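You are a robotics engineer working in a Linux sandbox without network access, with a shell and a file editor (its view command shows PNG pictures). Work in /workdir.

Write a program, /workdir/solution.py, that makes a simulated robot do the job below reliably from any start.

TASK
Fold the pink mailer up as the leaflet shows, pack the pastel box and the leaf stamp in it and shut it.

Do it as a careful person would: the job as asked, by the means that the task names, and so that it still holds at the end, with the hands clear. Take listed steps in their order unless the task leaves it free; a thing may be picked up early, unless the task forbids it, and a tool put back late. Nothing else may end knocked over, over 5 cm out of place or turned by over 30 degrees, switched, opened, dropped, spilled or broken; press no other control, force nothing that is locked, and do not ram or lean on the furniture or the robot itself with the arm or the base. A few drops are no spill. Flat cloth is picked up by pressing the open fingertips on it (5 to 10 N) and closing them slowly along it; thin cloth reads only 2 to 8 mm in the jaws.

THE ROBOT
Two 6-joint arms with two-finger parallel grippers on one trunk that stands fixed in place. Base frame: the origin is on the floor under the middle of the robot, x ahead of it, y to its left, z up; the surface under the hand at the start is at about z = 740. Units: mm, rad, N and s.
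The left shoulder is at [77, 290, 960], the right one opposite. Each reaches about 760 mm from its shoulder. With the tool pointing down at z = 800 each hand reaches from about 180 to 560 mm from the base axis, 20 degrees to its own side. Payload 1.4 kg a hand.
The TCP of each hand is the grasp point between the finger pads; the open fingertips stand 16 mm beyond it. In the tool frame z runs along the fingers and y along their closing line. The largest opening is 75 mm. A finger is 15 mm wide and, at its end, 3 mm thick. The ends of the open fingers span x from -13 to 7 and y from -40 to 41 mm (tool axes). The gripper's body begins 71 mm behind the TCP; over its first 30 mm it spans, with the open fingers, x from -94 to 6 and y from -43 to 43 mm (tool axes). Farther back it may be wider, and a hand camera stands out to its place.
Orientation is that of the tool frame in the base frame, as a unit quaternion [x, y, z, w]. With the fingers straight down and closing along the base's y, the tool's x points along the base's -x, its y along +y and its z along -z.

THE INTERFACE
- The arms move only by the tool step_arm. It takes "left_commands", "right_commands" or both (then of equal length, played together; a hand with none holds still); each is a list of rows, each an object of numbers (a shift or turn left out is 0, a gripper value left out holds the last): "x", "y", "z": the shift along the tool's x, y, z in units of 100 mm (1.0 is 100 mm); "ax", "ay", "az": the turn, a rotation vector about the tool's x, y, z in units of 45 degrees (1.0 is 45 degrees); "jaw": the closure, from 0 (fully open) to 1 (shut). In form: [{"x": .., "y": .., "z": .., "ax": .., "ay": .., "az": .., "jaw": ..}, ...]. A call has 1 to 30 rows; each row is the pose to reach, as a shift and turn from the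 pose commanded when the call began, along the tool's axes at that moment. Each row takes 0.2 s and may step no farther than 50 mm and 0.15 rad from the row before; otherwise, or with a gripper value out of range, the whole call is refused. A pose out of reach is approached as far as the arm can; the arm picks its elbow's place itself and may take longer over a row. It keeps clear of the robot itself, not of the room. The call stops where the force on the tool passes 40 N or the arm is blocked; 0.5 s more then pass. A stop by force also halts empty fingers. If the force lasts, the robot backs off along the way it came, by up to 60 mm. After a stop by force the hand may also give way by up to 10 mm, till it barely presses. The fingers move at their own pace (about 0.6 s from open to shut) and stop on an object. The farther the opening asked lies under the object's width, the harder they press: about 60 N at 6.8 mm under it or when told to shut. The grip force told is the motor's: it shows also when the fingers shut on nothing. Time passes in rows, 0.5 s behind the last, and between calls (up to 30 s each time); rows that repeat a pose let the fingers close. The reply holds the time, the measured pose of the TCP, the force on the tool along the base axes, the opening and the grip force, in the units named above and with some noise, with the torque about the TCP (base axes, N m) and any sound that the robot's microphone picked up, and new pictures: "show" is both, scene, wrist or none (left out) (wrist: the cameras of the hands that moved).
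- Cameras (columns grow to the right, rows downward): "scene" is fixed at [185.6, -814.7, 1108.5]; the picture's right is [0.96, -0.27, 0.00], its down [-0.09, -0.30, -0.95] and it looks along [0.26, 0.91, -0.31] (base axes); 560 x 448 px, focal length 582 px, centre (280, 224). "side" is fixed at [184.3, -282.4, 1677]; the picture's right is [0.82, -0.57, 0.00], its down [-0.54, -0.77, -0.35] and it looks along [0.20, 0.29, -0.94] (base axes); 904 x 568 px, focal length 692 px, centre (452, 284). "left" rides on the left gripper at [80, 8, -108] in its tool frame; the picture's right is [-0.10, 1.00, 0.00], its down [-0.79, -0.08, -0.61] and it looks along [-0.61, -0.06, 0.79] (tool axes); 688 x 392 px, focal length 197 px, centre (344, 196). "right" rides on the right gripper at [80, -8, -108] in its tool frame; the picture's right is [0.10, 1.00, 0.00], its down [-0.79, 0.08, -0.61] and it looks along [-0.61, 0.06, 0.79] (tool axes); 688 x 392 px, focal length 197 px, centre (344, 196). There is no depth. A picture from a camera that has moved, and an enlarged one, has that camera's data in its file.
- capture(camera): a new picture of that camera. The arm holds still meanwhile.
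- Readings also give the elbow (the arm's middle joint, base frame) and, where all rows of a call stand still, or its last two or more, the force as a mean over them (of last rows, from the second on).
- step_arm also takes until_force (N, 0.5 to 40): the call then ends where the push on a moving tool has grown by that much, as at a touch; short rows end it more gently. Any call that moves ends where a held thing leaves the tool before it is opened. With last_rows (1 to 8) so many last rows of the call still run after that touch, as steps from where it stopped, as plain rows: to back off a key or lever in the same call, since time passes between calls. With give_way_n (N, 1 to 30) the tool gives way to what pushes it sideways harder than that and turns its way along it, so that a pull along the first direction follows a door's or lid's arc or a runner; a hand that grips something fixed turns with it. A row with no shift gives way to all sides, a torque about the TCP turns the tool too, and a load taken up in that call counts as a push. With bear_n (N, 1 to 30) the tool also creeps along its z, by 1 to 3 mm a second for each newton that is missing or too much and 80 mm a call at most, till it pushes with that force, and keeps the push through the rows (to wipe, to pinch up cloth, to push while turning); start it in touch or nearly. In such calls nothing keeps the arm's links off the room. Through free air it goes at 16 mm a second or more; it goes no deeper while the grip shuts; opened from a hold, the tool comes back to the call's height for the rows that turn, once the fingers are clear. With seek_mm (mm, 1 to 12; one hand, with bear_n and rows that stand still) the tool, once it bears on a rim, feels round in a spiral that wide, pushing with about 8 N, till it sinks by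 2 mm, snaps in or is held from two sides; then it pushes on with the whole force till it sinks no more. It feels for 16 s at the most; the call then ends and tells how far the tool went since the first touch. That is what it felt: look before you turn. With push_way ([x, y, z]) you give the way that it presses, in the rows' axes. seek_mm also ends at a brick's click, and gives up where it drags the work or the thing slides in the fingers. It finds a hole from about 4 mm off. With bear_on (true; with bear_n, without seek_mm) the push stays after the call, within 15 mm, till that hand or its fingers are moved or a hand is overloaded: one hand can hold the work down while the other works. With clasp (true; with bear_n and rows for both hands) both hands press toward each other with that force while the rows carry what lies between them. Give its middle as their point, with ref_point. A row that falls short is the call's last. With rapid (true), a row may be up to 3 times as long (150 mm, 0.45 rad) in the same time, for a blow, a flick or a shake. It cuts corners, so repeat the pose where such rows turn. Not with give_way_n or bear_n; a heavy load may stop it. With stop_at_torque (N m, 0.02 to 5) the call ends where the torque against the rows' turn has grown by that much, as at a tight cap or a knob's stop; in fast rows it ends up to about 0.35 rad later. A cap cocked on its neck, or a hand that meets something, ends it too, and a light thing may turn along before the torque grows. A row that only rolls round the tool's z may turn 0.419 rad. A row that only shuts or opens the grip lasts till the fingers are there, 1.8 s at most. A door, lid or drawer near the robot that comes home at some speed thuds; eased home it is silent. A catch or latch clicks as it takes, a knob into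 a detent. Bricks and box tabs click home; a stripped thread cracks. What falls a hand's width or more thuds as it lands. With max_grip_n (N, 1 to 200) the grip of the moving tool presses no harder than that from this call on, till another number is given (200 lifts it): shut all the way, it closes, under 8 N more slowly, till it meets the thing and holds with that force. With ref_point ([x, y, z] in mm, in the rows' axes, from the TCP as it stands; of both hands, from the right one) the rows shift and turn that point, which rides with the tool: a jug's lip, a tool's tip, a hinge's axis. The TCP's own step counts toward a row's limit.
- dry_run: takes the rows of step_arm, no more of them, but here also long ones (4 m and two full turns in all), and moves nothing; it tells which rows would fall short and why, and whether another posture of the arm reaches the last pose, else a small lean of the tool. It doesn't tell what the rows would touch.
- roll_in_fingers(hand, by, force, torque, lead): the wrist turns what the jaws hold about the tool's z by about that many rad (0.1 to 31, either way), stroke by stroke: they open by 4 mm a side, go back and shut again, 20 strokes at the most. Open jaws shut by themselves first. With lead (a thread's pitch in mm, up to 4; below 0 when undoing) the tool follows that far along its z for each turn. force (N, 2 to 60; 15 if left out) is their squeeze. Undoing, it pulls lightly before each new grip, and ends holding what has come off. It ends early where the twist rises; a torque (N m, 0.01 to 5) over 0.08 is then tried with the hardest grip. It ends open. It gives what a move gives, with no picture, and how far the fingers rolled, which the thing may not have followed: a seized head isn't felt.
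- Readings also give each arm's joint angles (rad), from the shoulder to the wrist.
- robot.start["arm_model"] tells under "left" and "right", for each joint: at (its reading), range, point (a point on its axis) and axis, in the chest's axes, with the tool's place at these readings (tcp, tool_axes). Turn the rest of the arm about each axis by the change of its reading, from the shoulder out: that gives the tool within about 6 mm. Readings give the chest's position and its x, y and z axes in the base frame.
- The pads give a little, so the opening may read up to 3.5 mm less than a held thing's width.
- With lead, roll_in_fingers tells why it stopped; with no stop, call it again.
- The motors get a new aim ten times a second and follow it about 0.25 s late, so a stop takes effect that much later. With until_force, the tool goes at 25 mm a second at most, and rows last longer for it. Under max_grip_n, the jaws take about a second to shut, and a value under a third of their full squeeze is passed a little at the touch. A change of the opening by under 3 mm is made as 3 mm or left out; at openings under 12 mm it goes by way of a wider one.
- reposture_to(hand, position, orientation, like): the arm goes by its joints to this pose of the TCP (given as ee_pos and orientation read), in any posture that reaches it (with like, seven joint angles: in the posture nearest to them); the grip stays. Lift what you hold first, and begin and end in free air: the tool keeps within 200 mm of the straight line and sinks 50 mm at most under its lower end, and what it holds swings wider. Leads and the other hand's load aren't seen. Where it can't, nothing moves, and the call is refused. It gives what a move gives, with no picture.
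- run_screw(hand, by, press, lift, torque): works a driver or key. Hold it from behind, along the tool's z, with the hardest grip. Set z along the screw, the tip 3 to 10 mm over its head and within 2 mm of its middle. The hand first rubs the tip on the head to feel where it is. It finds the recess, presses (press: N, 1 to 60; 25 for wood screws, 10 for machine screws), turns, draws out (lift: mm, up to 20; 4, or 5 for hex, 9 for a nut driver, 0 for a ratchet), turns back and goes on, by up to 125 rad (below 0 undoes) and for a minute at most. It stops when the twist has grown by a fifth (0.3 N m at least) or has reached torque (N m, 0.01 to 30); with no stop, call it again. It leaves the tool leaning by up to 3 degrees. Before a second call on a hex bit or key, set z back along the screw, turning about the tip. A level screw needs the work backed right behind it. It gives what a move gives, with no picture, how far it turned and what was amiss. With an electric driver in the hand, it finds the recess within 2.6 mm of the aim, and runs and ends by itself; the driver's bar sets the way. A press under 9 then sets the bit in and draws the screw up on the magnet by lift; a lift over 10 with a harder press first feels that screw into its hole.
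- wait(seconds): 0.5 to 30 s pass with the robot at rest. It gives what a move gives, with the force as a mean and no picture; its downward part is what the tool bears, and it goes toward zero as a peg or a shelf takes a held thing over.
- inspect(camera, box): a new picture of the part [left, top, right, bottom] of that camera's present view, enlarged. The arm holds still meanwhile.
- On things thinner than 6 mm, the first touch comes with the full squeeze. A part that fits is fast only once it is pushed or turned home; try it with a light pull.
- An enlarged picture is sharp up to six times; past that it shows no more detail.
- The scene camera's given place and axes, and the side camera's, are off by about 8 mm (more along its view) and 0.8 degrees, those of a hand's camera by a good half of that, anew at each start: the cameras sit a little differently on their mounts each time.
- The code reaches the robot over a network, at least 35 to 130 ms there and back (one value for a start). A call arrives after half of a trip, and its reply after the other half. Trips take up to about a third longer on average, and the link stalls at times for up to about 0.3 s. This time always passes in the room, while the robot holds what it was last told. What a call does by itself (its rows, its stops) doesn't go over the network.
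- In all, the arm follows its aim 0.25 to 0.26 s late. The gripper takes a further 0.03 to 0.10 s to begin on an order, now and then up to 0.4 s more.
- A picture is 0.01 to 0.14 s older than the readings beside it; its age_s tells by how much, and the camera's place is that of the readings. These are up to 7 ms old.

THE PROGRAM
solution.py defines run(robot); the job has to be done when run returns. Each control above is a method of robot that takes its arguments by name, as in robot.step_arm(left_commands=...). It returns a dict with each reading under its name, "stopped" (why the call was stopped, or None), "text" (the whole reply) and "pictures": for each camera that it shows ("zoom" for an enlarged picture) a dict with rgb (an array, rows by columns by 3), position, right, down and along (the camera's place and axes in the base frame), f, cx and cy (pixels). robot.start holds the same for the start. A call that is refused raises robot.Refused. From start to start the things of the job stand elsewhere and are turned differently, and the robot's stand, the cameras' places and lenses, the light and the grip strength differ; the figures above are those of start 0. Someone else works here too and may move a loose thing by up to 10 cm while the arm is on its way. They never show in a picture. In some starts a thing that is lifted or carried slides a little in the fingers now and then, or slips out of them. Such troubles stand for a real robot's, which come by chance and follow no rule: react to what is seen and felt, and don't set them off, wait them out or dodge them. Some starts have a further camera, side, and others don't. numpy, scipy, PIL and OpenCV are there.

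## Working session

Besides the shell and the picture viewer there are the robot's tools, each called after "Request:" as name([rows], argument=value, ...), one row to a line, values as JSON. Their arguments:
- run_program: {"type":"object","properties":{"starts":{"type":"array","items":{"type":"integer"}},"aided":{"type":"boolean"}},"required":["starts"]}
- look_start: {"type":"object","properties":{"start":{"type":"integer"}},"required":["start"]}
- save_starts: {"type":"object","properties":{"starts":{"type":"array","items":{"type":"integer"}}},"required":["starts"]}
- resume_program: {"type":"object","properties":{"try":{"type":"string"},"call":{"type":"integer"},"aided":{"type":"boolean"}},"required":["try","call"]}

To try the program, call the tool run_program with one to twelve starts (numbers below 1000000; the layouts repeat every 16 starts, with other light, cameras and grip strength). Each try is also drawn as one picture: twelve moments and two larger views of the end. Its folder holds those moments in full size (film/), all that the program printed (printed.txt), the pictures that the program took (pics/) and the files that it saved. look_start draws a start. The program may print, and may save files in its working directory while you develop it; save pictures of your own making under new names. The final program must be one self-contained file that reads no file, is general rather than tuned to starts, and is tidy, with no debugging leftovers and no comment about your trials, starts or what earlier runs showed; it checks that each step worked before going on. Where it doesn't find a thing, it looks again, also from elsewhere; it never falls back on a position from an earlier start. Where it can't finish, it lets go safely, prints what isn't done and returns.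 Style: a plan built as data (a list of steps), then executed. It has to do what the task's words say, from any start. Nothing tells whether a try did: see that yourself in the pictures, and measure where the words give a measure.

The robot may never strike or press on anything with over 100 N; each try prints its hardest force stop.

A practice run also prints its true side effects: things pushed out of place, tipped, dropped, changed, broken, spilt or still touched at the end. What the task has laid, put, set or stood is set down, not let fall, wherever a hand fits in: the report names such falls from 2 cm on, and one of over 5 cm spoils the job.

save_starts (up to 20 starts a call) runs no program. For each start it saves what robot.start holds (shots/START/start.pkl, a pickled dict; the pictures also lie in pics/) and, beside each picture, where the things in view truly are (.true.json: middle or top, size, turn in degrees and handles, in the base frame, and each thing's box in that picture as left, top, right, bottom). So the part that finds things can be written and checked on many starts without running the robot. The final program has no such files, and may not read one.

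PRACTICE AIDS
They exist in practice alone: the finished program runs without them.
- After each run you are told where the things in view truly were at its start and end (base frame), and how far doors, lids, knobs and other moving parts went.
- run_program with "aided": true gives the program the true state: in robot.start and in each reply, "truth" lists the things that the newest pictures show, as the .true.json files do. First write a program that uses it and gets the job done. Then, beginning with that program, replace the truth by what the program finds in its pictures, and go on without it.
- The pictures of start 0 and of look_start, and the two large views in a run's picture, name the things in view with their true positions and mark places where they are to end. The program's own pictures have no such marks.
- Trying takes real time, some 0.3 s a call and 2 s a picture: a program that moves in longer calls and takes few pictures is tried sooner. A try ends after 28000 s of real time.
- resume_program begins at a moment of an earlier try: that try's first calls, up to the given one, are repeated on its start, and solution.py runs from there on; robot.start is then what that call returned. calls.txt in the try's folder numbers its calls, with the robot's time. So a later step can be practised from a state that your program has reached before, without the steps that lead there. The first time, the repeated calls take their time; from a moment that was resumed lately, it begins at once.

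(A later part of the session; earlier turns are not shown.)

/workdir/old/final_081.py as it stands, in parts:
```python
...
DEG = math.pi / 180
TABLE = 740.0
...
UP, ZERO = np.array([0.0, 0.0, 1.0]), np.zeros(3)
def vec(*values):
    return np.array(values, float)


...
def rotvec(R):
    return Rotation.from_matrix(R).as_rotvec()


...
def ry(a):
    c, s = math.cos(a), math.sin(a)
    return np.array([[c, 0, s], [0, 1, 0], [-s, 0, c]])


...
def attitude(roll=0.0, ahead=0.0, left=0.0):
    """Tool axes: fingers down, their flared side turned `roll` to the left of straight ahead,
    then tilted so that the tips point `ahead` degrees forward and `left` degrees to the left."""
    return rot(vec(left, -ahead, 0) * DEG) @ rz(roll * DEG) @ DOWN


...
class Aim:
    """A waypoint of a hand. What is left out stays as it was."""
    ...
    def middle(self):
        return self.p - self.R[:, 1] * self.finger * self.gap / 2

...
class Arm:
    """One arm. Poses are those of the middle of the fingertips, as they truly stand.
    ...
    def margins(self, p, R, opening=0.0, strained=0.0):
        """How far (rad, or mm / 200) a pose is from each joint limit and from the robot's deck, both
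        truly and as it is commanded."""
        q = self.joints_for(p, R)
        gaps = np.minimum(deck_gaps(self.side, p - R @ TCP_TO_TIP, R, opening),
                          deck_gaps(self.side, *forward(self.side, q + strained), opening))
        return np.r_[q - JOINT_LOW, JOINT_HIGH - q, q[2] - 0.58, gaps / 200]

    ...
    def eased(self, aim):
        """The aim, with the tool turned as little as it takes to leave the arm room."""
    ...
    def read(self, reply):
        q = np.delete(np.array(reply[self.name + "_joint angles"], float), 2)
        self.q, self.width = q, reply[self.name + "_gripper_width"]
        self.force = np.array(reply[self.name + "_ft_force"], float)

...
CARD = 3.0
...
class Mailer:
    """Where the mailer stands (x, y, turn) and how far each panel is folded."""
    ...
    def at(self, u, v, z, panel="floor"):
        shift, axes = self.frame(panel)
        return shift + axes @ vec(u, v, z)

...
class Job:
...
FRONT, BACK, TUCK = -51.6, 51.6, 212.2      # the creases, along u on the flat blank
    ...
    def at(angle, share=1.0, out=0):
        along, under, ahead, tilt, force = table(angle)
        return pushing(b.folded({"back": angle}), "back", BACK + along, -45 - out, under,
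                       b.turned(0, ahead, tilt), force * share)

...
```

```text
truly, at the end (base frame, mm): pink mailer middle [373.0, -7.0, 741.0], turned -90.0 degrees; pastel box middle [371.0, 1.0, 752.0], turned 90.0 degrees; pink mailer inside top [377.0, -7.0, 743.0], turned -90.0 degrees; leaf stamp middle [368.0, -17.0, 770.0], turned 89.0 degrees; pink mailer left wall top middle [374.0, 78.0, 802.0], turned to 94.2 degrees (shut 90.0, open 0.0); pink mailer right wall top middle [373.0, -92.0, 802.0], turned to 92.6 degrees (shut 90.0, open 0.0); pink mailer left outer wall middle [374.0, 82.0, 772.0], turned to 89.6 degrees (shut 90.0, open 0.0); pink mailer left front ear middle [344.0, 78.0, 771.0], turned to 89.4 degrees (shut 90.0, open 0.0); pink mailer right outer wall middle [373.0, -95.0, 772.0], turned to 89.6 degrees (shut 90.0, open 0.0); pink mailer right front ear middle [344.0, -92.0, 771.0], turned to 89.4 degrees (shut 90.0, open 0.0); pink mailer left inner wall middle [374.0, 74.0, 772.0], turned to 85.1 degrees (shut 90.0, open 0.0); pink mailer left lid wing middle [375.0, 68.0, 778.0], turned to 95.7 degrees (shut 90.0, open 0.0); pink mailer right inner wall middle [373.0, -88.0, 773.0], turned to 86.7 degrees (shut 90.0, open 0.0); pink mailer left back ear middle [402.0, 78.0, 770.0], turned to 89.5 degrees (shut 90.0, open 0.0); pink mailer right lid wing middle [374.0, -83.0, 778.0], turned to 93.5 degrees (shut 90.0, open 0.0); pink mailer right back ear middle [402.0, -92.0, 770.0], turned to 89.5 degrees (shut 90.0, open 0.0)
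truly, parts that move: pink mailer left front ear turns from 90 (shut) to 0 (open) degrees: -0 at the start, -27.8 to 157.5 on the way, 89.4 at the end; pink mailer front wall turns from 90 (shut) to 0 (open) degrees: 0 at the start, 0 to 148.5 on the way, 89.2 at the end; pink mailer left outer wall turns from 90 (shut) to 0 (open) degrees: -0 at the start, -0.2 to 90.4 on the way, 89.6 at the end; pink mailer left wall top turns from 90 (shut) to 0 (open) degrees: -0 at the start, -0 to 99.3 on the way, 94.2 at the end; pink mailer left inner wall turns from 90 (shut) to 0 (open) degrees: -0 at the start, -0.1 to 110.4 on the way, 85.1 at the end; pink mailer left back ear turns from 90 (shut) to 0 (open) degrees: 0 at the start, -28 to 155.2 on the way, 89.5 at the end; pink mailer right front ear turns from 90 (shut) to 0 (open) degrees: -0 at the start, -27.8 to 156.6 on the way, 89.4 at the end; pink mailer back wall turns from 90 (shut) to 0 (open) degrees: -0 at the start, -0.1 to 148.4 on the way, 91.2 at the end
The mailer is folded, packed and shut.

start 104: the program ran to its end; ended at 1186 s after 496 calls; force stops 0; side effects: none; picture: runs/081_start104/film.png
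truly, at the start (base frame, mm): pink mailer middle [404.0, -44.0, 741.0], turned -95.0 degrees; pastel box middle [470.0, 231.0, 749.0], turned 173.0 degrees; pink mailer inside top [408.0, -45.0, 743.0], turned -95.0 degrees; leaf stamp middle [451.0, -342.0, 749.0], turned 173.0 degrees; yellow t-shirt middle [472.0, -623.0, 762.0], its own corners (two of the hem, then the upper outer ends) [[421.0, -630.0, 745.0], [440.0, -621.0, 742.0], [510.0, -680.0, 741.0], [388.0, -545.0, 741.0]], the middle of its top edge [520.0, -579.0, 742.0], 22% lying open; pink mailer right inner wall middle [389.0, -229.0, 741.0], turned to -0.0 degrees (shut 90.0, open 0.0); pink mailer left inner wall middle [419.0, 141.0, 741.0], turned to -0.0 degrees (shut 90.0, open 0.0); pink mailer right wall top middle [392.0, -197.0, 741.0], turned to -0.0 degrees (shut 90.0, open 0.0)
truly, at the end (base frame, mm): pink mailer middle [358.0, -2.0, 741.0], turned -90.0 degrees; pastel box middle [359.0, 7.0, 752.0], turned 90.0 degrees; pink mailer inside top [362.0, -2.0, 743.0], turned -90.0 degrees; leaf stamp middle [357.0, -11.0, 770.0], turned -90.0 degrees; pink mailer left wall top middle [358.0, 84.0, 802.0], turned to 94.4 degrees (shut 90.0, open 0.0); pink mailer right wall top middle [359.0, -87.0, 802.0], turned to 93.5 degrees (shut 90.0, open 0.0); pink mailer left outer wall middle [358.0, 87.0, 772.0], turned to 89.6 degrees (shut 90.0, open 0.0); pink mailer left front ear middle [329.0, 83.0, 771.0], turned to 89.4 degrees (shut 90.0, open 0.0); pink mailer right outer wall middle [359.0, -90.0, 772.0], turned to 89.6 degrees (shut 90.0, open 0.0); pink mailer right front ear middle [329.0, -87.0, 771.0], turned to 89.4 degrees (shut 90.0, open 0.0); pink mailer left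 inner wall middle [358.0, 80.0, 772.0], turned to 85.0 degrees (shut 90.0, open 0.0); pink mailer left lid wing middle [359.0, 74.0, 778.0], turned to 93.1 degrees (shut 90.0, open 0.0); pink mailer right inner wall middle [359.0, -83.0, 772.0], turned to 85.8 degrees (shut 90.0, open 0.0); pink mailer right lid wing middle [360.0, -77.0, 778.0], turned to 93.8 degrees (shut 90.0, open 0.0); pink mailer left back ear middle [386.0, 84.0, 770.0], turned to 89.5 degrees (shut 90.0, open 0.0); pink mailer right back ear middle [387.0, -87.0, 770.0], turned to 89.5 degrees (shut 90.0, open 0.0)
truly, parts that move: pink mailer right inner wall turns from 90 (shut) to 0 (open) degrees: -0 at the start, -0 to 109.3 on the way, 85.8 at the end; pink mailer left inner wall turns from 90 (shut) to 0 (open) degrees: -0 at the start, -0.1 to 104.1 on the way, 85 at the end; pink mailer right wall top turns from 90 (shut) to 0 (open) degrees: -0 at the start, -0 to 99.4 on the way, 93.5 at the end; pink mailer right front ear turns from 90 (shut) to 0 (open) degrees: -0 at the start, -27.8 to 157.3 on the way, 89.4 at the end; pink mailer right outer wall turns from 90 (shut) to 0 (open) degrees: -0 at the start, -0.2 to 90.4 on the way, 89.6 at the end; pink mailer right back ear turns from 90 (shut) to 0 (open) degrees: 0 at the start, -27.2 to 153.4 on the way, 89.5 at the end; pink mailer left wall top turns from 90 (shut) to 0 (open) degrees: -0 at the start, -0 to 99.2 on the way, 94.4 at the end; pink mailer left front ear turns from 90 (shut) to 0 (open) degrees: -0 at the start, -27.8 to 158.4 on the way, 89.4 at the end
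The mailer is folded, packed and shut.

start 105: the program ran to its end; ended at 1183 s after 499 calls; force stops 0; side effects: none; picture: runs/081_start105/film.png
truly, at the start (base frame, mm): pink mailer middle [373.0, 29.0, 741.0], turned -110.0 degrees; pastel box middle [479.0, 321.0, 749.0], turned -139.0 degrees; pink mailer inside top [377.0, 28.0, 743.0], turned -110.0 degrees; leaf stamp middle [497.0, -303.0, 749.0], turned 50.0 degrees; pink mailer right outer wall middle [332.0, -83.0, 741.0], turned to -0.0 degrees (shut 90.0, open 0.0); pink mailer right wall top middle [320.0, -114.0, 741.0], turned to -0.0 degrees (shut 90.0, open 0.0); pink mailer right inner wall middle [308.0, -145.0, 741.0], turned to -0.0 degrees (shut 90.0, open 0.0); pink mailer right front ear middle [260.0, -44.0, 741.0], turned to -0.0 degrees (shut 90.0, open 0.0); pink mailer right back ear middle [411.0, -100.0, 741.0], turned to 0.0 degrees (shut 90.0, open 0.0); pink mailer front wall middle [297.0, 58.0, 741.0], turned to 0.0 degrees (shut 90.0, open 0.0); pink mailer back wall middle [450.0, 0.0, 741.0], turned to -0.0 degrees (shut 90.0, open 0.0); pink mailer right lid wing middle [491.0, -121.0, 741.0], turned to 0.0 degrees (shut 90.0, open 0.0); pink mailer lid middle [525.0, -28.0, 741.0], turned to -0.0 degrees (shut 90.0, open 0.0); pink mailer left outer wall middle [415.0, 141.0, 741.0], turned to -0.0 degrees (shut 90.0, open 0.0); pink mailer left front ear middle [335.0, 158.0, 741.0], turned to -0.0 degrees (shut 90.0, open 0.0); pink mailer left back ear middle [486.0, 102.0, 741.0], turned to 0.0 degrees (shut 90.0, open 0.0)
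truly, at the end (base frame, mm): pink mailer middle [355.0, 11.0, 741.0], turned -88.0 degrees; pastel box middle [354.0, 17.0, 752.0], turned 92.0 degrees; pink mailer inside top [359.0, 11.0, 743.0], turned -88.0 degrees; leaf stamp middle [354.0, 0.0, 770.0], turned 92.0 degrees; pink mailer left wall top middle [353.0, 96.0, 802.0], turned to 94.1 degrees (shut 90.0, open 0.0); pink mailer right wall top middle [358.0, -74.0, 802.0], turned to 93.5 degrees (shut 90.0, open 0.0); pink mailer left outer wall middle [352.0, 99.0, 772.0], turned to 89.6 degrees (shut 90.0, open 0.0); pink mailer left front ear middle [323.0, 95.0, 771.0], turned to 89.4 degrees (shut 90.0, open 0.0); pink mailer right outer wall middle [358.0, -78.0, 772.0], turned to 89.6 degrees (shut 90.0, open 0.0); pink mailer right front ear middle [328.0, -75.0, 771.0], turned to 89.4 degrees (shut 90.0, open 0.0); pink mailer left inner wall middle [353.0, 92.0, 772.0], turned to 85.2 degrees (shut 90.0, open 0.0); pink mailer left lid wing middle [354.0, 86.0, 778.0], turned to 94.8 degrees (shut 90.0, open 0.0); pink mailer right inner wall middle [358.0, -71.0, 772.0], turned to 85.8 degrees (shut 90.0, open 0.0); pink mailer right lid wing middle [359.0, -65.0, 778.0], turned to 92.7 degrees (shut 90.0, open 0.0); pink mailer left back ear middle [381.0, 97.0, 770.0], turned to 89.5 degrees (shut 90.0, open 0.0); pink mailer lid middle [355.0, 11.0, 800.0], turned to 91.1 degrees (shut 90.0, open 0.0)
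truly, parts that move: pink mailer right outer wall turns from 90 (shut) to 0 (open) degrees: -0 at the start, -0.2 to 90.4 on the way, 89.6 at the end; pink mailer right wall top turns from 90 (shut) to 0 (open) degrees: -0 at the start, -0 to 99.4 on the way, 93.5 at the end; pink mailer right inner wall turns from 90 (shut) to 0 (open) degrees: -0 at the start, -0 to 108.6 on the way, 85.8 at the end; pink mailer right front ear turns from 90 (shut) to 0 (open) degrees: -0 at the start, -27.8 to 157.9 on the way, 89.4 at the end; pink mailer right back ear turns from 90 (shut) to 0 (open) degrees: 0 at the start, -28.5 to 155.8 on the way, 89.5 at the end; pink mailer front wall turns from 90 (shut) to 0 (open) degrees: 0 at the start, 0 to 148.6 on the way, 89.2 at the end; pink mailer back wall turns from 90 (shut) to 0 (open) degrees: -0 at the start, -0.2 to 148.6 on the way, 91.2 at the end; pink mailer right lid wing turns from 90 (shut) to 0 (open) degrees: 0 at the start, -0.7 to 164.9 on the way, 92.7 at the end
The mailer is folded, packed and shut.

start 106: the program ran to its end; ended at 1298 s after 561 calls; force stops 0; side effects: none; picture: runs/081_start106/film.png
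truly, at the start (base frame, mm): pink mailer middle [381.0, -99.0, 741.0], turned -71.0 degrees; pastel box middle [464.0, 224.0, 749.0], turned 102.0 degrees; pink mailer inside top [385.0, -97.0, 743.0], turned -71.0 degrees; leaf stamp middle [415.0, -385.0, 749.0], turned 61.0 degrees; yellow t-shirt middle [472.0, -623.0, 762.0], its own corners (two of the hem, then the upper outer ends) [[421.0, -630.0, 745.0], [440.0, -621.0, 742.0], [510.0, -680.0, 741.0], [388.0, -545.0, 741.0]], the middle of its top edge [520.0, -579.0, 742.0], 22% lying open; pink mailer left inner wall middle [321.0, 77.0, 741.0], turned to -0.0 degrees (shut 90.0, open 0.0); pink mailer right inner wall middle [441.0, -275.0, 741.0], turned to -0.0 degrees (shut 90.0, open 0.0); pink mailer right front ear middle [339.0, -227.0, 741.0], turned to -0.0 degrees (shut 90.0, open 0.0); pink mailer right wall top middle [430.0, -243.0, 741.0], turned to -0.0 degrees (shut 90.0, open 0.0); pink mailer left wall top middle [331.0, 46.0, 741.0], turned to -0.0 degrees (shut 90.0, open 0.0); pink mailer right outer wall middle [419.0, -211.0, 741.0], turned to -0.0 degrees (shut 90.0, open 0.0)
truly, at the end (base frame, mm): pink mailer middle [359.0, 4.0, 741.0], turned -89.0 degrees; pastel box middle [355.0, 9.0, 752.0], turned 90.0 degrees; pink mailer inside top [363.0, 4.0, 743.0], turned -89.0 degrees; leaf stamp middle [355.0, -7.0, 770.0], turned 91.0 degrees; pink mailer left wall top middle [357.0, 89.0, 802.0], turned to 94.1 degrees (shut 90.0, open 0.0); pink mailer right wall top middle [360.0, -81.0, 802.0], turned to 93.5 degrees (shut 90.0, open 0.0); pink mailer left outer wall middle [357.0, 92.0, 772.0], turned to 89.6 degrees (shut 90.0, open 0.0); pink mailer left front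 ear middle [328.0, 88.0, 771.0], turned to 89.4 degrees (shut 90.0, open 0.0); pink mailer right outer wall middle [360.0, -85.0, 772.0], turned to 89.6 degrees (shut 90.0, open 0.0); pink mailer right front ear middle [331.0, -82.0, 771.0], turned to 89.4 degrees (shut 90.0, open 0.0); pink mailer left inner wall middle [357.0, 85.0, 772.0], turned to 85.2 degrees (shut 90.0, open 0.0); pink mailer left lid wing middle [358.0, 79.0, 778.0], turned to 95.2 degrees (shut 90.0, open 0.0); pink mailer right inner wall middle [360.0, -78.0, 772.0], turned to 85.9 degrees (shut 90.0, open 0.0); pink mailer right lid wing middle [361.0, -72.0, 778.0], turned to 92.1 degrees (shut 90.0, open 0.0); pink mailer left back ear middle [385.0, 89.0, 770.0], turned to 89.5 degrees (shut 90.0, open 0.0); pink mailer right back ear middle [389.0, -81.0, 770.0], turned to 89.5 degrees (shut 90.0, open 0.0)
truly, parts that move: pink mailer left inner wall turns from 90 (shut) to 0 (open) degrees: -0 at the start, -0.1 to 109.5 on the way, 85.2 at the end; pink mailer right inner wall turns from 90 (shut) to 0 (open) degrees: -0 at the start, -0.6 to 101.2 on the way, 85.9 at the end; pink mailer right front ear turns from 90 (shut) to 0 (open) degrees: -0 at the start, -26.6 to 156.9 on the way, 89.4 at the end; pink mailer right wall top turns from 90 (shut) to 0 (open) degrees: -0 at the start, -0.6 to 99.4 on the way, 93.5 at the end; pink mailer left wall top turns from 90 (shut) to 0 (open) degrees: -0 at the start, -0 to 99.3 on the way, 94.1 at the end; pink mailer right outer wall turns from 90 (shut) to 0 (open) degrees: -0 at the start, -0.2 to 90.4 on the way, 89.6 at the end; pink mailer front wall turns from 90 (shut) to 0 (open) degrees: 0 at the start, 0 to 147.9 on the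 way, 89.2 at the end; pink mailer right back ear turns from 90 (shut) to 0 (open) degrees: 0 at the start, -29.9 to 153.6 on the way, 89.5 at the end
The mailer is folded, packed and shut.

start 107: the program ran to its end; ended at 1326 s after 537 calls; force stops 0; side effects: none; picture: runs/081_start107/film.png
truly, at the start (base frame, mm): pink mailer middle [477.0, -16.0, 741.0], turned -58.0 degrees; pastel box middle [500.0, 221.0, 749.0], turned 154.0 degrees; pink mailer inside top [480.0, -14.0, 743.0], turned -58.0 degrees; leaf stamp middle [511.0, -395.0, 749.0], turned -20.0 degrees; pink mailer left front ear middle [351.0, 32.0, 741.0], turned to -0.0 degrees (shut 90.0, open 0.0); pink mailer left wall top middle [395.0, 113.0, 741.0], turned to -0.0 degrees (shut 90.0, open 0.0); pink mailer left inner wall middle [378.0, 141.0, 741.0], turned to -0.0 degrees (shut 90.0, open 0.0); pink mailer left outer wall middle [413.0, 85.0, 741.0], turned to -0.0 degrees (shut 90.0, open 0.0); pink mailer front wall middle [407.0, -60.0, 741.0], turned to 0.0 degrees (shut 90.0, open 0.0); pink mailer left back ear middle [488.0, 118.0, 741.0], turned to 0.0 degrees (shut 90.0, open 0.0); yellow t-shirt middle [522.0, -623.0, 762.0], its own corners (two of the hem, then the upper outer ends) [[471.0, -630.0, 745.0], [490.0, -621.0, 742.0], [560.0, -680.0, 741.0], [438.0, -545.0, 741.0]], the middle of its top edge [570.0, -579.0, 742.0], 22% lying open; pink mailer back wall middle [546.0, 27.0, 741.0], turned to -0.0 degrees (shut 90.0, open 0.0); pink mailer left lid wing middle [561.0, 154.0, 741.0], turned to 0.0 degrees (shut 90.0, open 0.0); pink mailer right front ear middle [465.0, -150.0, 741.0], turned to -0.0 degrees (shut 90.0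, open 0.0); pink mailer right outer wall middle [540.0, -117.0, 741.0], turned to -0.0 degrees (shut 90.0, open 0.0); pink mailer lid middle [614.0, 70.0, 741.0], turned to -0.0 degrees (shut 90.0, open 0.0)
truly, at the end (base frame, mm): pink mailer middle [359.0, 5.0, 741.0], turned -87.0 degrees; pastel box middle [356.0, 18.0, 752.0], turned 94.0 degrees; pink mailer inside top [363.0, 5.0, 743.0], turned -87.0 degrees; leaf stamp middle [357.0, -2.0, 770.0], turned 93.0 degrees; pink mailer right wall top middle [364.0, -80.0, 802.0], turned to 93.8 degrees (shut 90.0, open 0.0); pink mailer left wall top middle [355.0, 90.0, 802.0], turned to 93.1 degrees (shut 90.0, open 0.0); pink mailer left outer wall middle [355.0, 93.0, 772.0], turned to 89.6 degrees (shut 90.0, open 0.0); pink mailer right front ear middle [334.0, -82.0, 771.0], turned to 89.4 degrees (shut 90.0, open 0.0); pink mailer right outer wall middle [364.0, -84.0, 772.0], turned to 89.6 degrees (shut 90.0, open 0.0); pink mailer left front ear middle [326.0, 88.0, 771.0], turned to 89.4 degrees (shut 90.0, open 0.0); pink mailer left inner wall middle [355.0, 86.0, 772.0], turned to 86.2 degrees (shut 90.0, open 0.0); pink mailer right inner wall middle [363.0, -77.0, 772.0], turned to 85.5 degrees (shut 90.0, open 0.0); pink mailer right lid wing middle [364.0, -70.0, 778.0], turned to 95.5 degrees (shut 90.0, open 0.0); pink mailer left lid wing middle [357.0, 80.0, 778.0], turned to 95.3 degrees (shut 90.0, open 0.0); pink mailer left back ear middle [383.0, 91.0, 770.0], turned to 89.5 degrees (shut 90.0, open 0.0); pink mailer right back ear middle [392.0, -79.0, 770.0], turned to 89.5 degrees (shut 90.0, open 0.0)
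truly, parts that move: pink mailer left front ear turns from 90 (shut) to 0 (open) degrees: -0 at the start, -28.7 to 160.1 on the way, 89.4 at the end; pink mailer left wall top turns from 90 (shut) to 0 (open) degrees: -0 at the start, -0 to 99 on the way, 93.1 at the end; pink mailer left inner wall turns from 90 (shut) to 0 (open) degrees: -0 at the start, -0.1 to 110.6 on the way, 86.2 at the end; pink mailer left outer wall turns from 90 (shut) to 0 (open) degrees: -0 at the start, -0.2 to 90.4 on the way, 89.6 at the end; pink mailer front wall turns from 90 (shut) to 0 (open) degrees: 0 at the start, 0 to 148.9 on the way, 89.2 at the end; pink mailer left back ear turns from 90 (shut) to 0 (open) degrees: 0 at the start, -24.5 to 152.8 on the way, 89.5 at the end; pink mailer back wall turns from 90 (shut) to 0 (open) degrees: -0 at the start, -0.2 to 146.8 on the way, 91.2 at the end; pink mailer left lid wing turns from 90 (shut) to 0 (open) degrees: 0 at the start, 0 to 169.2 on the way, 95.3 at the end
pack the leaf stamp: the leaf stamp is not in the fingers
The mailer is folded, packed and shut.
```

```bash
cd /workdir; ls runs/081_start100; head -3 runs/081_start100/calls.txt | cut -c1-300; grep -n -i "stop" runs/081_start100/calls.txt | cut -c1-200; tail -30 runs/081_start101/calls.txt | cut -c1-200
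```

```text
calls.txt
film
film.png
pics
printed.txt
solution.py
1 1.1 s reposture_to
2 1.9 s reposture_to
3 4.3 s step_arm
197 339.3 s step_arm
198 344.4 s step_arm
199 345.1 s step_arm
200 345.9 s step_arm
201 346.7 s step_arm
202 347.5 s step_arm
203 349.4 s step_arm
204 351.8 s step_arm
205 354.4 s step_arm
206 356.9 s step_arm
207 357.7 s reposture_to
208 359.7 s step_arm
209 360.5 s reposture_to
210 361.3 s reposture_to
211 362.2 s reposture_to
212 362.9 s reposture_to
213 367.1 s step_arm
214 367.9 s reposture_to
215 368.8 s reposture_to
216 369.6 s reposture_to
217 370.4 s reposture_to
218 371.3 s reposture_to
219 372.0 s reposture_to
220 372.8 s reposture_to
221 373.6 s reposture_to
222 374.5 s reposture_to
223 375.3 s reposture_to
224 376.1 s reposture_to
225 376.9 s reposture_to
226 377.7 s reposture_to
```

View /workdir/runs/081_start101/film.png

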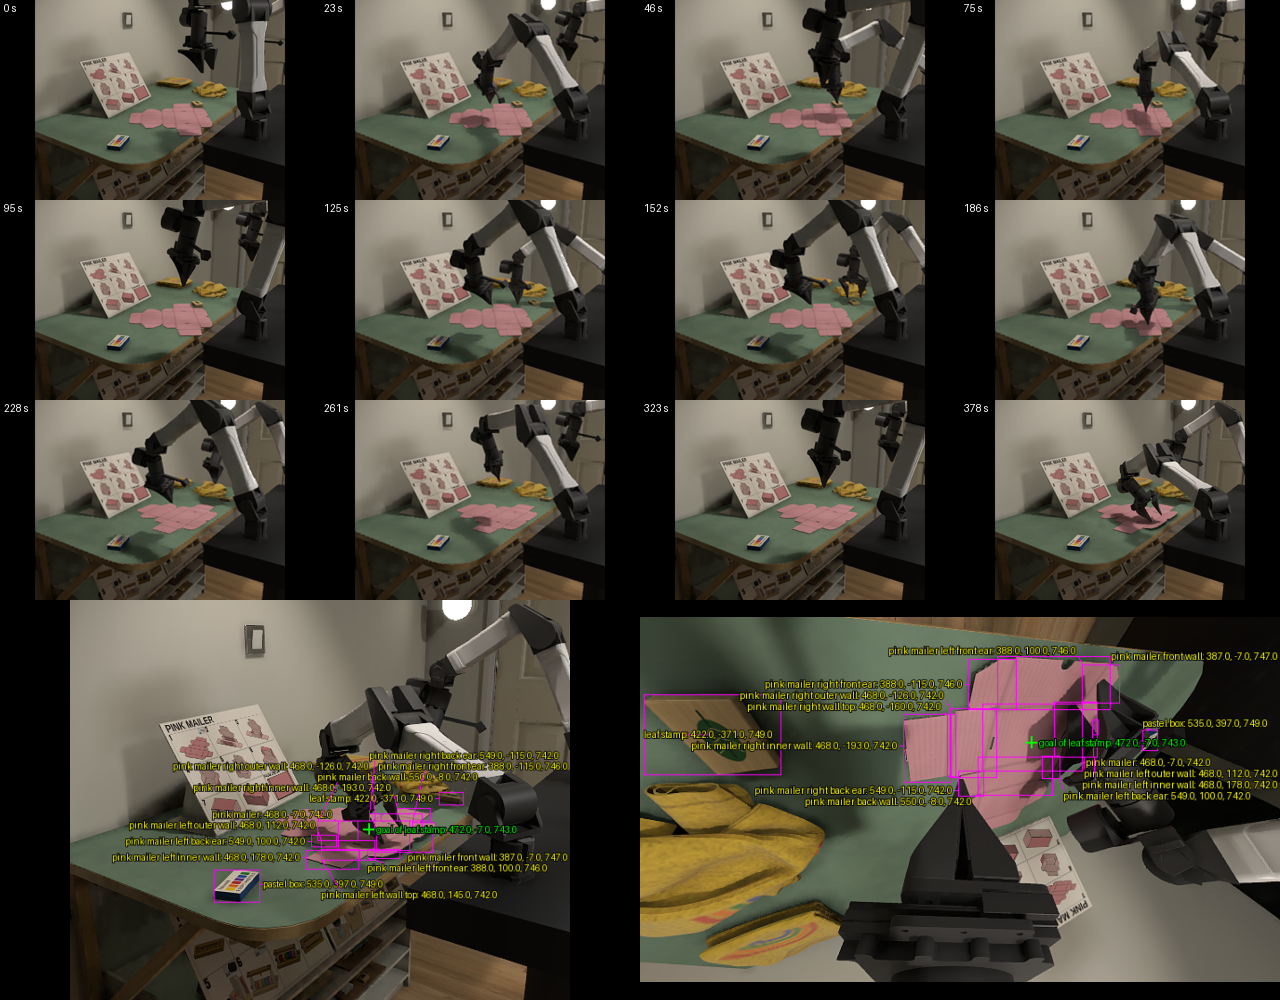

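```bash
cd /workdir; awk '{printf "%s:%s%s ", $1, substr($4,1,1), ($4=="step_arm"? sprintf("(%.1f)",$2-t):""); t=$2}' runs/081_start100/calls.txt | tr ' ' '\n' | sed -n '330,420p' | tr '\n' ' '; ls runs/081_start100/pics | tail -40 | tr '\n' ' '
```

```text
330:s(3.1) 331:s(3.5) 332:r 333:c 334:c 335:c 336:s(7.0) 337:s(2.6) 338:r 339:s(1.6) 340:s(6.0) 341:r 342:r 343:r 344:c 345:c 346:c 347:s(6.7) 348:s(2.6) 349:r 350:s(1.5) 351:s(5.8) 352:r 353:r 354:s(1.9) 355:r 356:c 357:c 358:c 359:s(6.9) 360:s(2.8) 361:s(2.8) 362:s(1.6) 363:s(5.6) 364:s(1.7) 365:c 366:c 367:c 368:s(7.2) 369:c 370:s(6.0) 371:c 372:c 373:c 374:s(4.7) 375:s(3.8) 376:s(3.4) 377:s(2.2) 378:s(2.5) 379:s(5.6) 380:s(1.8) 381:s(4.2) 382:s(2.0) 383:s(2.7) 384:s(1.7) 385:s(3.2) 386:r 387:r 388:s(3.4) 389:s(3.4) 390:r 391:c 392:c 393:c 394:s(7.1) 395:s(3.0) 396:s(1.6) 397:s(1.6) 398:s(5.6) 399:s(1.6) 400:c 401:c 402:c 403:s(5.2) 404:s(3.8) 405:s(3.5) 406:s(2.4) 407:s(2.6) 408:s(5.6) 409:s(1.8) 410:s(4.2) 411:s(2.0) 412:s(2.1) 413:s(1.2) 414:s(1.2) 415:s(4.0) 416:s(1.2) 417:s(2.4) 418:s(2.8) 419:s(2.1) 420:s(2.2) 412_right.json 412_right.png 413_scene.json 413_scene.png 433_left.json 433_left.png 434_right.json 434_right.png 435_scene.json 435_scene.png 442_left.json 442_left.png 443_right.json 443_right.png 444_scene.json 444_scene.png 475_left.json 475_left.png 476_right.json 476_right.png 477_scene.json 477_scene.png 483_left.json 483_left.png 484_right.json 484_right.png 485_scene.json 485_scene.png 510_left.json 510_left.png 511_right.json 511_right.png 512_scene.json 512_scene.png 537_left.json 537_left.png 538_right.json 538_right.png 539_scene.json 539_scene.png 
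```

View /workdir/runs/081_start100/film.png

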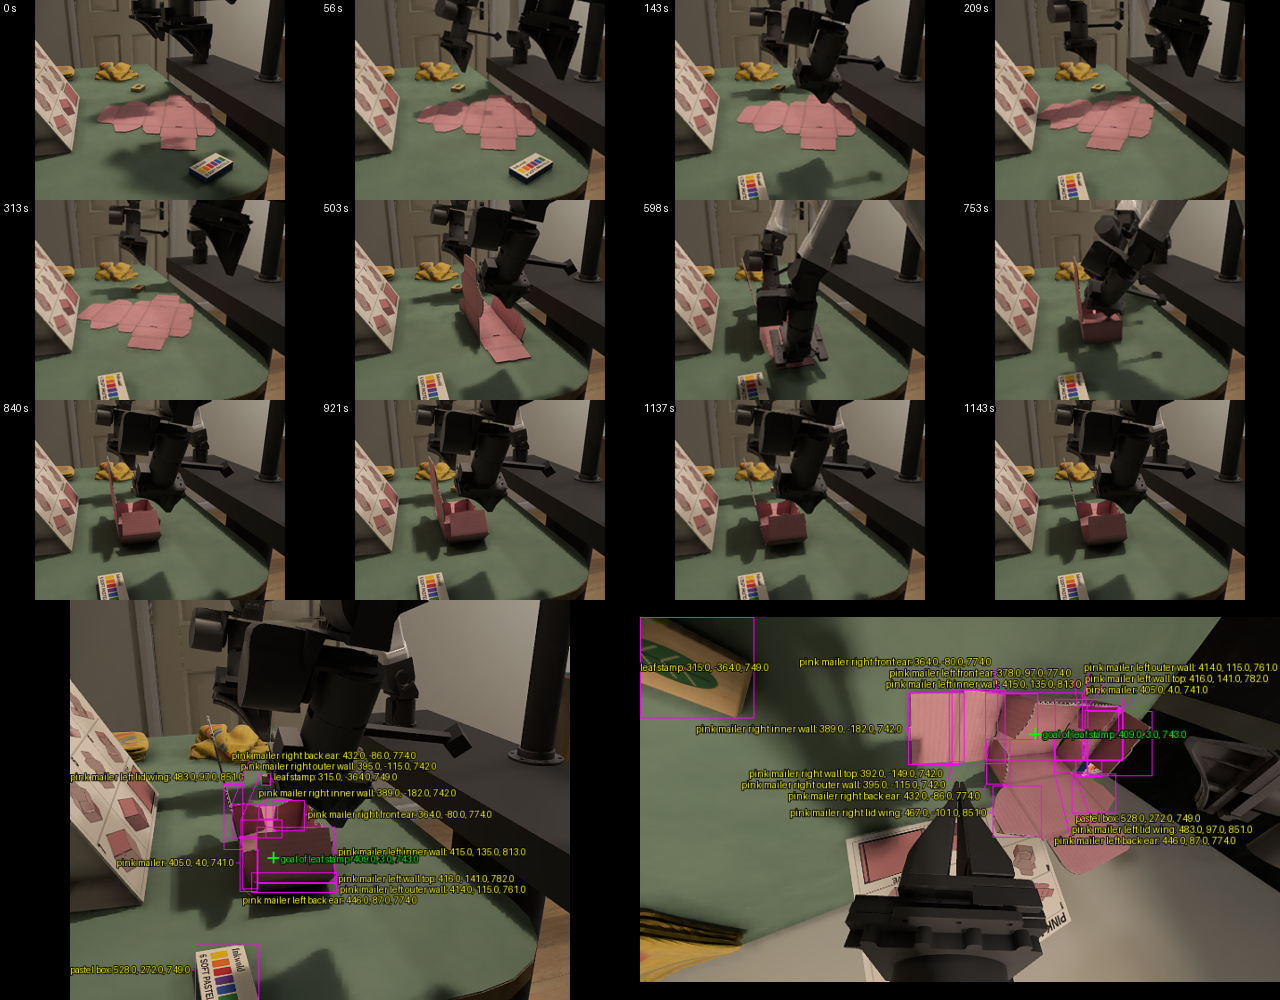

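```bash
cd /workdir; awk '{printf "%s:%s%s ", $1, substr($4,1,1), ($4=="step_arm"? sprintf("(%.1f)",$2-t):""); t=$2}' runs/081_start100/calls.txt | tr ' ' '\n' | sed -n '295,335p' | tr '\n' ' '; echo; awk '/STEP 9/{f=1} f{print} /LOOK/{if(f)exit}' runs/079_start36/log.txt | cut -c1-170; ./op 'seat_wall' 079 200 | grep -o 'F[0-9]*' | sort | uniq -c | sort -k2 | tr '\n' ' '
```

```text
295:c 296:s(8.6) 297:s(4.0) 298:s(3.8) 299:s(3.4) 300:s(4.8) 301:s(4.0) 302:s(3.0) 303:s(4.0) 304:s(2.0) 305:s(5.6) 306:c 307:c 308:c 309:s(5.5) 310:s(3.8) 311:s(1.6) 312:s(1.6) 313:s(1.2) 314:s(1.8) 315:s(4.0) 316:s(3.8) 317:s(2.2) 318:c 319:s(3.5) 320:s(6.3) 321:s(5.6) 322:s(1.9) 323:s(3.3) 324:s(2.6) 325:s(1.6) 326:r 327:s(3.2) 328:r 329:r 330:s(3.1) 331:s(3.5) 332:r 333:c 334:c 335:c 
[306]821s STEP 9 roll the left side wall over its ears
[308]   hold_floor 3  | R 2,-35,6 m -3,-2,-2 f 1,1,-17 w22.3 F20
[309]   lift_strip 9  | L -22,225,78 m 2,-1,-3 f 0,0,2 w60.6
[310]   lift_strip 11  | L -26,225,9 m -2,-1,-1 f 0,0,1 w60.6
[311]   lift_strip 12  | L -29,225,0 m -5,-1,0 f 1,0,-5 w60.3
[312]   lift_strip 13  | L -28,213,0 m -4,-3,1 f 1,-5,-5 w60.9
[314]   lift_strip 14 lo=33 lt=12 li=11 | L -26,177,84 m -2,-7,-2 f 0,-2,-1 w60.6
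[315]   lift_strip 15 lo=13 lt=1 li=1 | L -23,229,39 m 1,-2,1 f 0,0,1 w60.6
[316] GLANCE lo=14 true 13
[317]   bend_strip 5  | L -15,202,9 m 1,-2,1 f -1,1,1
[318]   bend_strip 6 lo=90 lt=85 lfe=90 li=10 lbe=90 | L -18,63,64 m -2,3,-6 f 0,-1,-3
[319]   roll_wall 7 lt=87 | R -8,32,85 m 2,-1,-1 f 0,0,0
[320]   roll_wall 9 lt=99 | R -13,32,52 m -3,-2,-4 f 0,0,0
[321]   roll_wall 10  | L -7,90,46 m 1,-2,1 f 0,-1,0
[322]   roll_wall 15 M410,-7,-6,0 li=60 | R -6,61,24 m 0,2,1 f 0,2,-2 w21.5
[323]   seat_wall 12  | R -1,38,4 m -1,-6,-2 f 2,3,-19 w21.2 F23
[324]   seat_wall 13  | L -4,93,26 m 2,1,-2 f 0,-1,1
[325]   squeeze 1  | R -1,42,6 m -2,-1,0 f 1,13,-18 w21.5 F23 | L -4,89,28 m 2,-3,0 f -1,-9,1
[326]   spread 1 M411,-5,-7,0 lt=71 li=110 | R -1,41,6 m -1,-3,0 f 2,12,-18 w45.8 F25
[327]   squeeze 1  | R -1,35,3 m -1,-9,-4 f 2,3,-21 w46.7 F24 | L -2,94,25 m 4,2,-3 f 0,-1,0
[328]   seat_wall 17  | L -32,77,72 m 0,0,-2 f -1,1,0
[329] TEXT heard: click
[329]   seat_wall 20 lt=81 li=99 | L -36,81,56 m -4,4,-11 f 0,0,-23 F24
[330]   seat_wall 21 lt=95 li=85 | R -2,36,2 m -3,-7,-4 f 1,2,-21 w39.4 F25
[331]   seat_wall 26  | R -25,-40,99 m 0,0,-1 f -1,0,1
[333]   let_go 7  | L -32,76,74 m 0,-1,0 f 0,1,0
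[337] LOOK 403,7,-5 err [-8.4 11.6  2.1] F=88-0 B=88-1 lo=90+0 lt=95-4 li=85+4 2s
      7 F       1 F20       3 F21      11 F22      14 F23      12 F24      16 F25      12 F26       2 F27       1 F28 
```

```bash
cd /workdir; cat tools/dry.py | head -70; cat > /tmp/t.py <<'EOF'
import sys,numpy as np
src=open('/workdir/old/final_081.py').read(); exec(src)
np.set_printoptions(precision=2,suppress=True,linewidth=200)
b=Mailer(vec(468,-7,0)); s=1; arm=Arm('left'); pin=b.at(FRONT+8,48,CARD)
def leaning(angle): return b.axes @ ry(angle * DEG) @ attitude(-s * 90, 0, -s * 0.8 * max(angle, 0))
for ang in (20,30,42):
    a=Aim(pin,leaning(ang),75,ZERO,s,False)
    p,back=a.middle(),-a.R[:,2]
    clear=p+back*np.clip((TABLE+100-p[2])/max(back[2],0.3),0,140)
    print(ang,p,back,clear)
    for t in (0,.5,.8,1):
        q=Aim(p+t*(clear-p),a.R,75,ZERO,0,False)
        print('  ',t,arm.margins(q.p,q.R,75)[:13].round(2),end=' ')
        try: e=arm.eased(q); print('eased by',np.linalg.norm(rotvec(q.R.T@e.R))/DEG)
        except Trouble as e: print(e)
EOF
python3 /tmp/t.py
```

```text
"""dry.py steps(comma) : kinematic check of plan steps over mailer poses; prints the worst clearances per op line"""
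import os,sys,glob,types,numpy as np
sys.path.append('/workdir/tools'); from shape import *
from scipy.spatial import cKDTree
src=''.join(open(f).read() for f in sorted(glob.glob('/workdir/dev/[a-y]_*.py')))
M=types.ModuleType('sol'); sys.modules['sol']=M; exec(src,M.__dict__)
class Mock:
    Refused=KeyError
    def reply(s,**k):
        r=dict(stopped=None,text='')
        for n,a in s.job.arms.items():
            r[n+'_joint angles']=np.insert(a.wanted+a.way*M.PLAY,2,0); r[n+'_gripper_width']=a.aim.gap; r[n+'_ft_force']=-a.aim.push
        return r
    step_arm=reposture_to=wait=reply
def make(pose,folds):
    m=Mock(); job=M.Job.__new__(M.Job); m.job=job; g=job.rig=M.Rig.__new__(M.Rig); g.robot=m; g.clicks=0
    job.arms=g.arms={n:M.Arm(n) for n in M.SIDE}; job.box=M.Mailer(pose,folds); job.latched=set(); job.way_back={}; job.things={}
    for n,a in job.arms.items():
        a.errors[6]=float(os.environ.get('DX',0)); s=a.side; a.aim=M.Aim(M.vec(max(pose[0],340)-25,pose[1]+s*200,870),M.attitude(0,8,-s*25),0.,M.ZERO,0,False); a.wanted=a.joints_for(a.aim.p,a.aim.R); a.sent=a.lead()[:2]
    g.take(m.reply()); return job
REC={n:[] for n in M.SIDE}; cmd=M.Arm.command; mv=M.Rig.move; W={}; EASE=[]
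FR=[]
def reading(a,q):
    p,R=M.forward(a.side,a.wanted); J=[]
    for e in np.eye(6):
        p2,R2=M.forward(a.side,a.wanted+1e-4*e); J.append(np.r_[(p2-p)/1000,M.rotvec(R2@R.T)]/1e-4)
    return np.linalg.solve(np.array(J),M.STIFFNESS*(q-a.wanted-a.way*M.PLAY))[:3]
DG=[]
def command(a,aim):
    q=a.joints_for(aim.middle(),aim.R); DG.append((M.deck_gaps(a.side,*M.forward(a.side,q+M.strain(a.side,q,aim.point(),aim.push)),aim.gap).min(),a.name[0]))
    r=cmd(a,aim); q=M.inverse(a.side,*r[:2]); FR.append((np.linalg.norm(reading(a,q)),a.name[0])); e=a.eased(aim); EASE.append((np.linalg.norm(M.rotvec(e.R@aim.R.T))/M.DEG,a.name[0]+str(a.margins(aim.middle(),aim.R).argmin()))); REC[a.name].append((e,a.wanted,a.wanted+M.strain(a.side,a.wanted,M.TCP_TO_TIP+M.vec(0,aim.finger*aim.gap/2,0),aim.push))); return r
M.Arm.command=command
def geo(n,aim,q):
    H=hand_points(aim.gap); return H,aim.middle()+H@aim.R.T,*arm_balls(M,M.SIDE[n],q)
def move(g,paths,*a,**k):
    f=sys._getframe(1)
    if f.f_code.co_name=='go': f=f.f_back
    tag=f'{CUR[0]} {f.f_code.co_name}:{f.f_lineno-f.f_code.co_firstlineno}'; w=W.setdefault(tag,{})
    def low(key,v,info=''):
        if v<w.get(key,(1e9,))[0]: w[key]=(v,info,tuple(CUR[1]))
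    for n in REC: REC[n].clear()
    EASE.clear()
    try: r=mv(g,paths,*a,**k)
    except M.Trouble as e: low('room',-1,'fail'); raise
    low('deck',*min(DG)); DG.clear()
    low('force',-max(FR)[0],max(FR)[1]); FR.clear()
    N=max(map(len,REC.values())); low('ease',-max(EASE)[0],max(EASE)[1]); EASE.clear()
    for i in sorted(set(range(0,N,2))|{N-1}):
        G={}
        for n in REC:
            aim,q,qs=REC[n][i] if REC[n] else (g.arms[n].aim,g.arms[n].wanted,0); G[n]=H,P,C,R=geo(n,aim,q)
            if REC[n]:
                low('beam',min(beam(P).min(),(beam(C)-R)[:3].min())); low('table',min(P[H[:,2]<-25,2].min()-740,(C[:,2]-R).min()-740))
                for key,x in (('room',q),('cmd',qs)):
                    mg=np.minimum(x-M.JOINT_LOW,M.JOINT_HIGH-x); mg[2]=min(mg[2],x[2]-.4); low(key,mg.min(),n[0]+str(mg.argmin()+1))
                far=CUR[1][0]+CUR[2]; low('leaf',((far+(P[:,2]-740)*0.5-P[:,0])*0.9).min())
                if f.f_code.co_name in ('park','hold_floor','hold_strip','grip_front','hold_rim','carry','pack','packed','hover_over','bend_strip','clasp_strip','roll_wall','seat_wall','square_walls','set_front') or tag.endswith(('shut_lid:19',)):
                    b=CUR[3] if f.f_code.co_name=='park' else JOB[0].box; keep=('lid','tuck','left wing','right wing')+(('front','back') if f.f_code.co_name in ('hold_floor','roll_wall','seat_wall') else ()) if f.f_code.co_name!='park' else list(M.PANELS)
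                    skip=[k for k in M.PANELS if k not in keep]
                    for p,(d,k) in panel_gap(M,b,P[H[:,2]<-10],skip).items(): low('card',d,n[0]+' '+p)
                    for p,(d,k) in panel_gap(M,b,C[:3],skip).items(): low('wristcard',d-50,n[0]+' '+p)
        (_,P,C,R),(_,P2,C2,R2)=G.values(); t,t2=cKDTree(P),cKDTree(P2)
        low('hands',min(t.query(P2)[0].min(),(t.query(C2)[0]-R2).min(),(t2.query(C)[0]-R).min(),(np.linalg.norm(C[:,None]-C2,axis=-1)-R[:,None]-R2).min()))
    return r
M.Rig.move=move
LIM=dict(room=0.0,cmd=-0.03,beam=12,table=8,hands=15,leaf=12,card=1,wristcard=5,ease=-5,force=-33,deck=-99)
if os.environ.get('ONLY'): LIM={k:-999 for k in LIM}|eval('dict('+os.environ['ONLY']+')')
M.Job.glance=lambda job,n,states: states[-1]
M.Job.check=lambda *a: None
M.workplaces=lambda job: [job.box.pose+(10,0,0)]
20 [389.16  41.   755.83] [0.33 0.28 0.9 ] [419.8   66.69 840.  ]
   0 [3.15 2.54 1.14 2.62 1.11 1.07 2.43 1.04 1.86 0.45 1.95 3.04 0.61] eased by 0.0
   0.5 [3.11 2.51 1.02 2.78 1.12 1.03 2.47 1.07 1.98 0.29 1.94 3.08 0.49] eased by 0.0
   0.8 [3.08 2.51 0.92 2.9  1.12 1.   2.5  1.07 2.08 0.17 1.94 3.11 0.39] eased by 0.0
   1 [3.07 2.52 0.83 2.98 1.12 0.98 2.51 1.06 2.17 0.09 1.94 3.13 0.3 ] eased by 0.0
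30 [391.92  41.   761.75] [0.46 0.41 0.79] [437.1   81.23 840.  ]
   0 [3.07 2.66 0.94 2.81 0.92 1.   2.51 0.92 2.06 0.26 2.14 3.11 0.41] eased by 0.0
   0.5 [3.01 2.7  0.72 3.04 0.94 0.93 2.57 0.88 2.28 0.03 2.12 3.18 0.19] eased by 0.0
   0.8 [ 2.97  2.77  0.48  3.22  0.95  0.89  2.61  0.81  2.52 -0.15  2.11  3.22 -0.05] eased by 24.016768771589728
   1 [ 2.95  2.95  0.06  3.48  0.95  0.87  2.63  0.63  2.94 -0.41  2.11  3.24 -0.47] eased by 39.39973946952998
42 [396.53  41.   768.09] [0.56 0.55 0.62] [461.28 105.29 840.  ]
   0 [ 2.98  2.89  0.6   3.11  0.72  0.92  2.6   0.69  2.4  -0.04  2.34  3.19  0.07] eased by 1.2319241734714264
   0.5 [ 2.9   3.33 -0.54  3.89  0.75  0.82  2.68  0.25  3.54 -0.82  2.31  3.29 -1.07] the left hand cannot reach [429.  73. 804.]
   0.8 [ 2.85  3.4  -1.51  4.82  0.78  0.76  2.73  0.18  4.51 -1.75  2.28  3.35 -2.04] the left hand cannot reach [448.  92. 826.]
   1 [ 2.82  3.24 -2.21  5.71  0.79  0.73  2.76  0.34  5.21 -2.64  2.27  3.38 -2.74] the left hand cannot reach [461. 105. 840.]
```

```bash
cd /workdir; sed -n 70,140p tools/dry.py; grep -n "def attitude" -A8 dev/a_geom.py; grep -n "def turned" -A4 dev/e_model.py; grep -n "def fit_mailer" -A45 dev/e_model.py; grep -n "def between" -A5 dev/*.py
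```

```text
M.workplaces=lambda job: [job.box.pose+(10,0,0)]
Y0,T0=eval(sys.argv[3]) if len(sys.argv)>3 else (0,0)
folds={}; want=[int(k) for k in sys.argv[1].split(',')]
for k,step in enumerate(M.PLAN):
    after=folds|(step.expected or {})
    if k in want:
        xs=eval(sys.argv[2]) if len(sys.argv)>2 else (318,445) if k<3 else (338,362) if k<5 else (368,388) if k<11 else (346,368,385)
        for x in xs:
            for y,t in ((15,5),(-15,5),(15,-5),(-15,-5)):
                y,t=y+Y0,t+T0; job=make((x,y,t),folds); JOB=[job]; CUR=(k,(x,y,t),275 if k<5 else 200,M.Mailer((x,y,t),after))
                try: step.do(job); job.park()
                except M.Trouble as e: pass
    folds=after
for tag,w in W.items():
    bad=[f"{k}={v:.2f} {i}{p}" if k in('room','cmd') else f"{k}={v:.0f} {i}{p}" for k,(v,i,p) in w.items() if v<LIM[k]]
    if bad: print(tag,'; '.join(bad).replace(', ',','))
60:def attitude(roll=0.0, ahead=0.0, left=0.0):
61-    """Tool axes: fingers down, their flared side turned `roll` to the left of straight ahead,
62-    then tilted so that the tips point `ahead` degrees forward and `left` degrees to the left."""
63-    return rot(vec(left, -ahead, 0) * DEG) @ rz(roll * DEG) @ DOWN
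64-
65-
66-def table_of(keys, *columns):
67-    """A function that reads each column at a key, in between its rows too."""
68-    return lambda key: [float(np.interp(key, keys, column)) for column in columns]
90:    def turned(self, roll=0.0, ahead=0.0, left=0.0):
91-        return self.axes @ attitude(roll, ahead, left)
92-
93-    def slabs(self):
94-        return [(*self.frame(name), panel[3], CARD) for name, panel in PANELS.items()]
161:def fit_mailer(pictures, box, choices, reach):
162-    """The mailer's state from pictures, starting from `box`. `choices` holds lists of folds, of
163-    each of which one is the case. Gives None unless the result fits well."""
164-    def refine(box, spreads):
165-        names = list(spreads)
166-
167-        def make(x):
168-            return Mailer(x[:3], box.folds | dict(zip(names, x[3:])))
169-        x, agree = fit_outline(pictures, make, np.r_[box.pose, [box.folds[n] for n in names]],
170-                               np.r_[20, 20, 10, list(spreads.values())])
171-        return make(x), agree
172-
173-    loose = {name for options in choices for name in options[0]}
174-    box = Mailer(search_pose(pictures, box, loose, reach), box.folds)
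175-    for _ in range(2 if choices else 1):
176-        for options in choices:
177-            box = min((box.folded(folds) for folds in [{}, *options]), key=lambda other: (
178-                mismatch(pictures, other) + 0.6 * sum(abs(other.folds[n] - box.folds[n]) for n in options[0])))
179-        box, agree = refine(box, {n: 6.0 if n in loose else 2.0 for n, angle in box.folds.items()
180-                                  if n in loose or hangs_on(n, {k for k, a in box.folds.items() if abs(a) > 5})})
181-    inside = [(p, cv2.erode(p.cover(box), np.ones((5, 5))) > 0) for p in pictures]
182-    pink, green = (sum(getattr(p, colour)[mask].sum() for p, mask in inside) for colour in ("pink", "green"))
183-    return box if agree > 60 and green < 0.05 * pink else None
184-
185-
dev/e_model.py:119:def between(hinge, low, high, step=10):
dev/e_model.py-120-    return [{hinge: angle} for angle in range(low, high + 1, step)]
dev/e_model.py-121-
dev/e_model.py-122-
dev/e_model.py-123-def hangs_on(name, hinges):
dev/e_model.py-124-    return name is not None and (name in hinges or hangs_on(PANELS[name][0], hinges))
```

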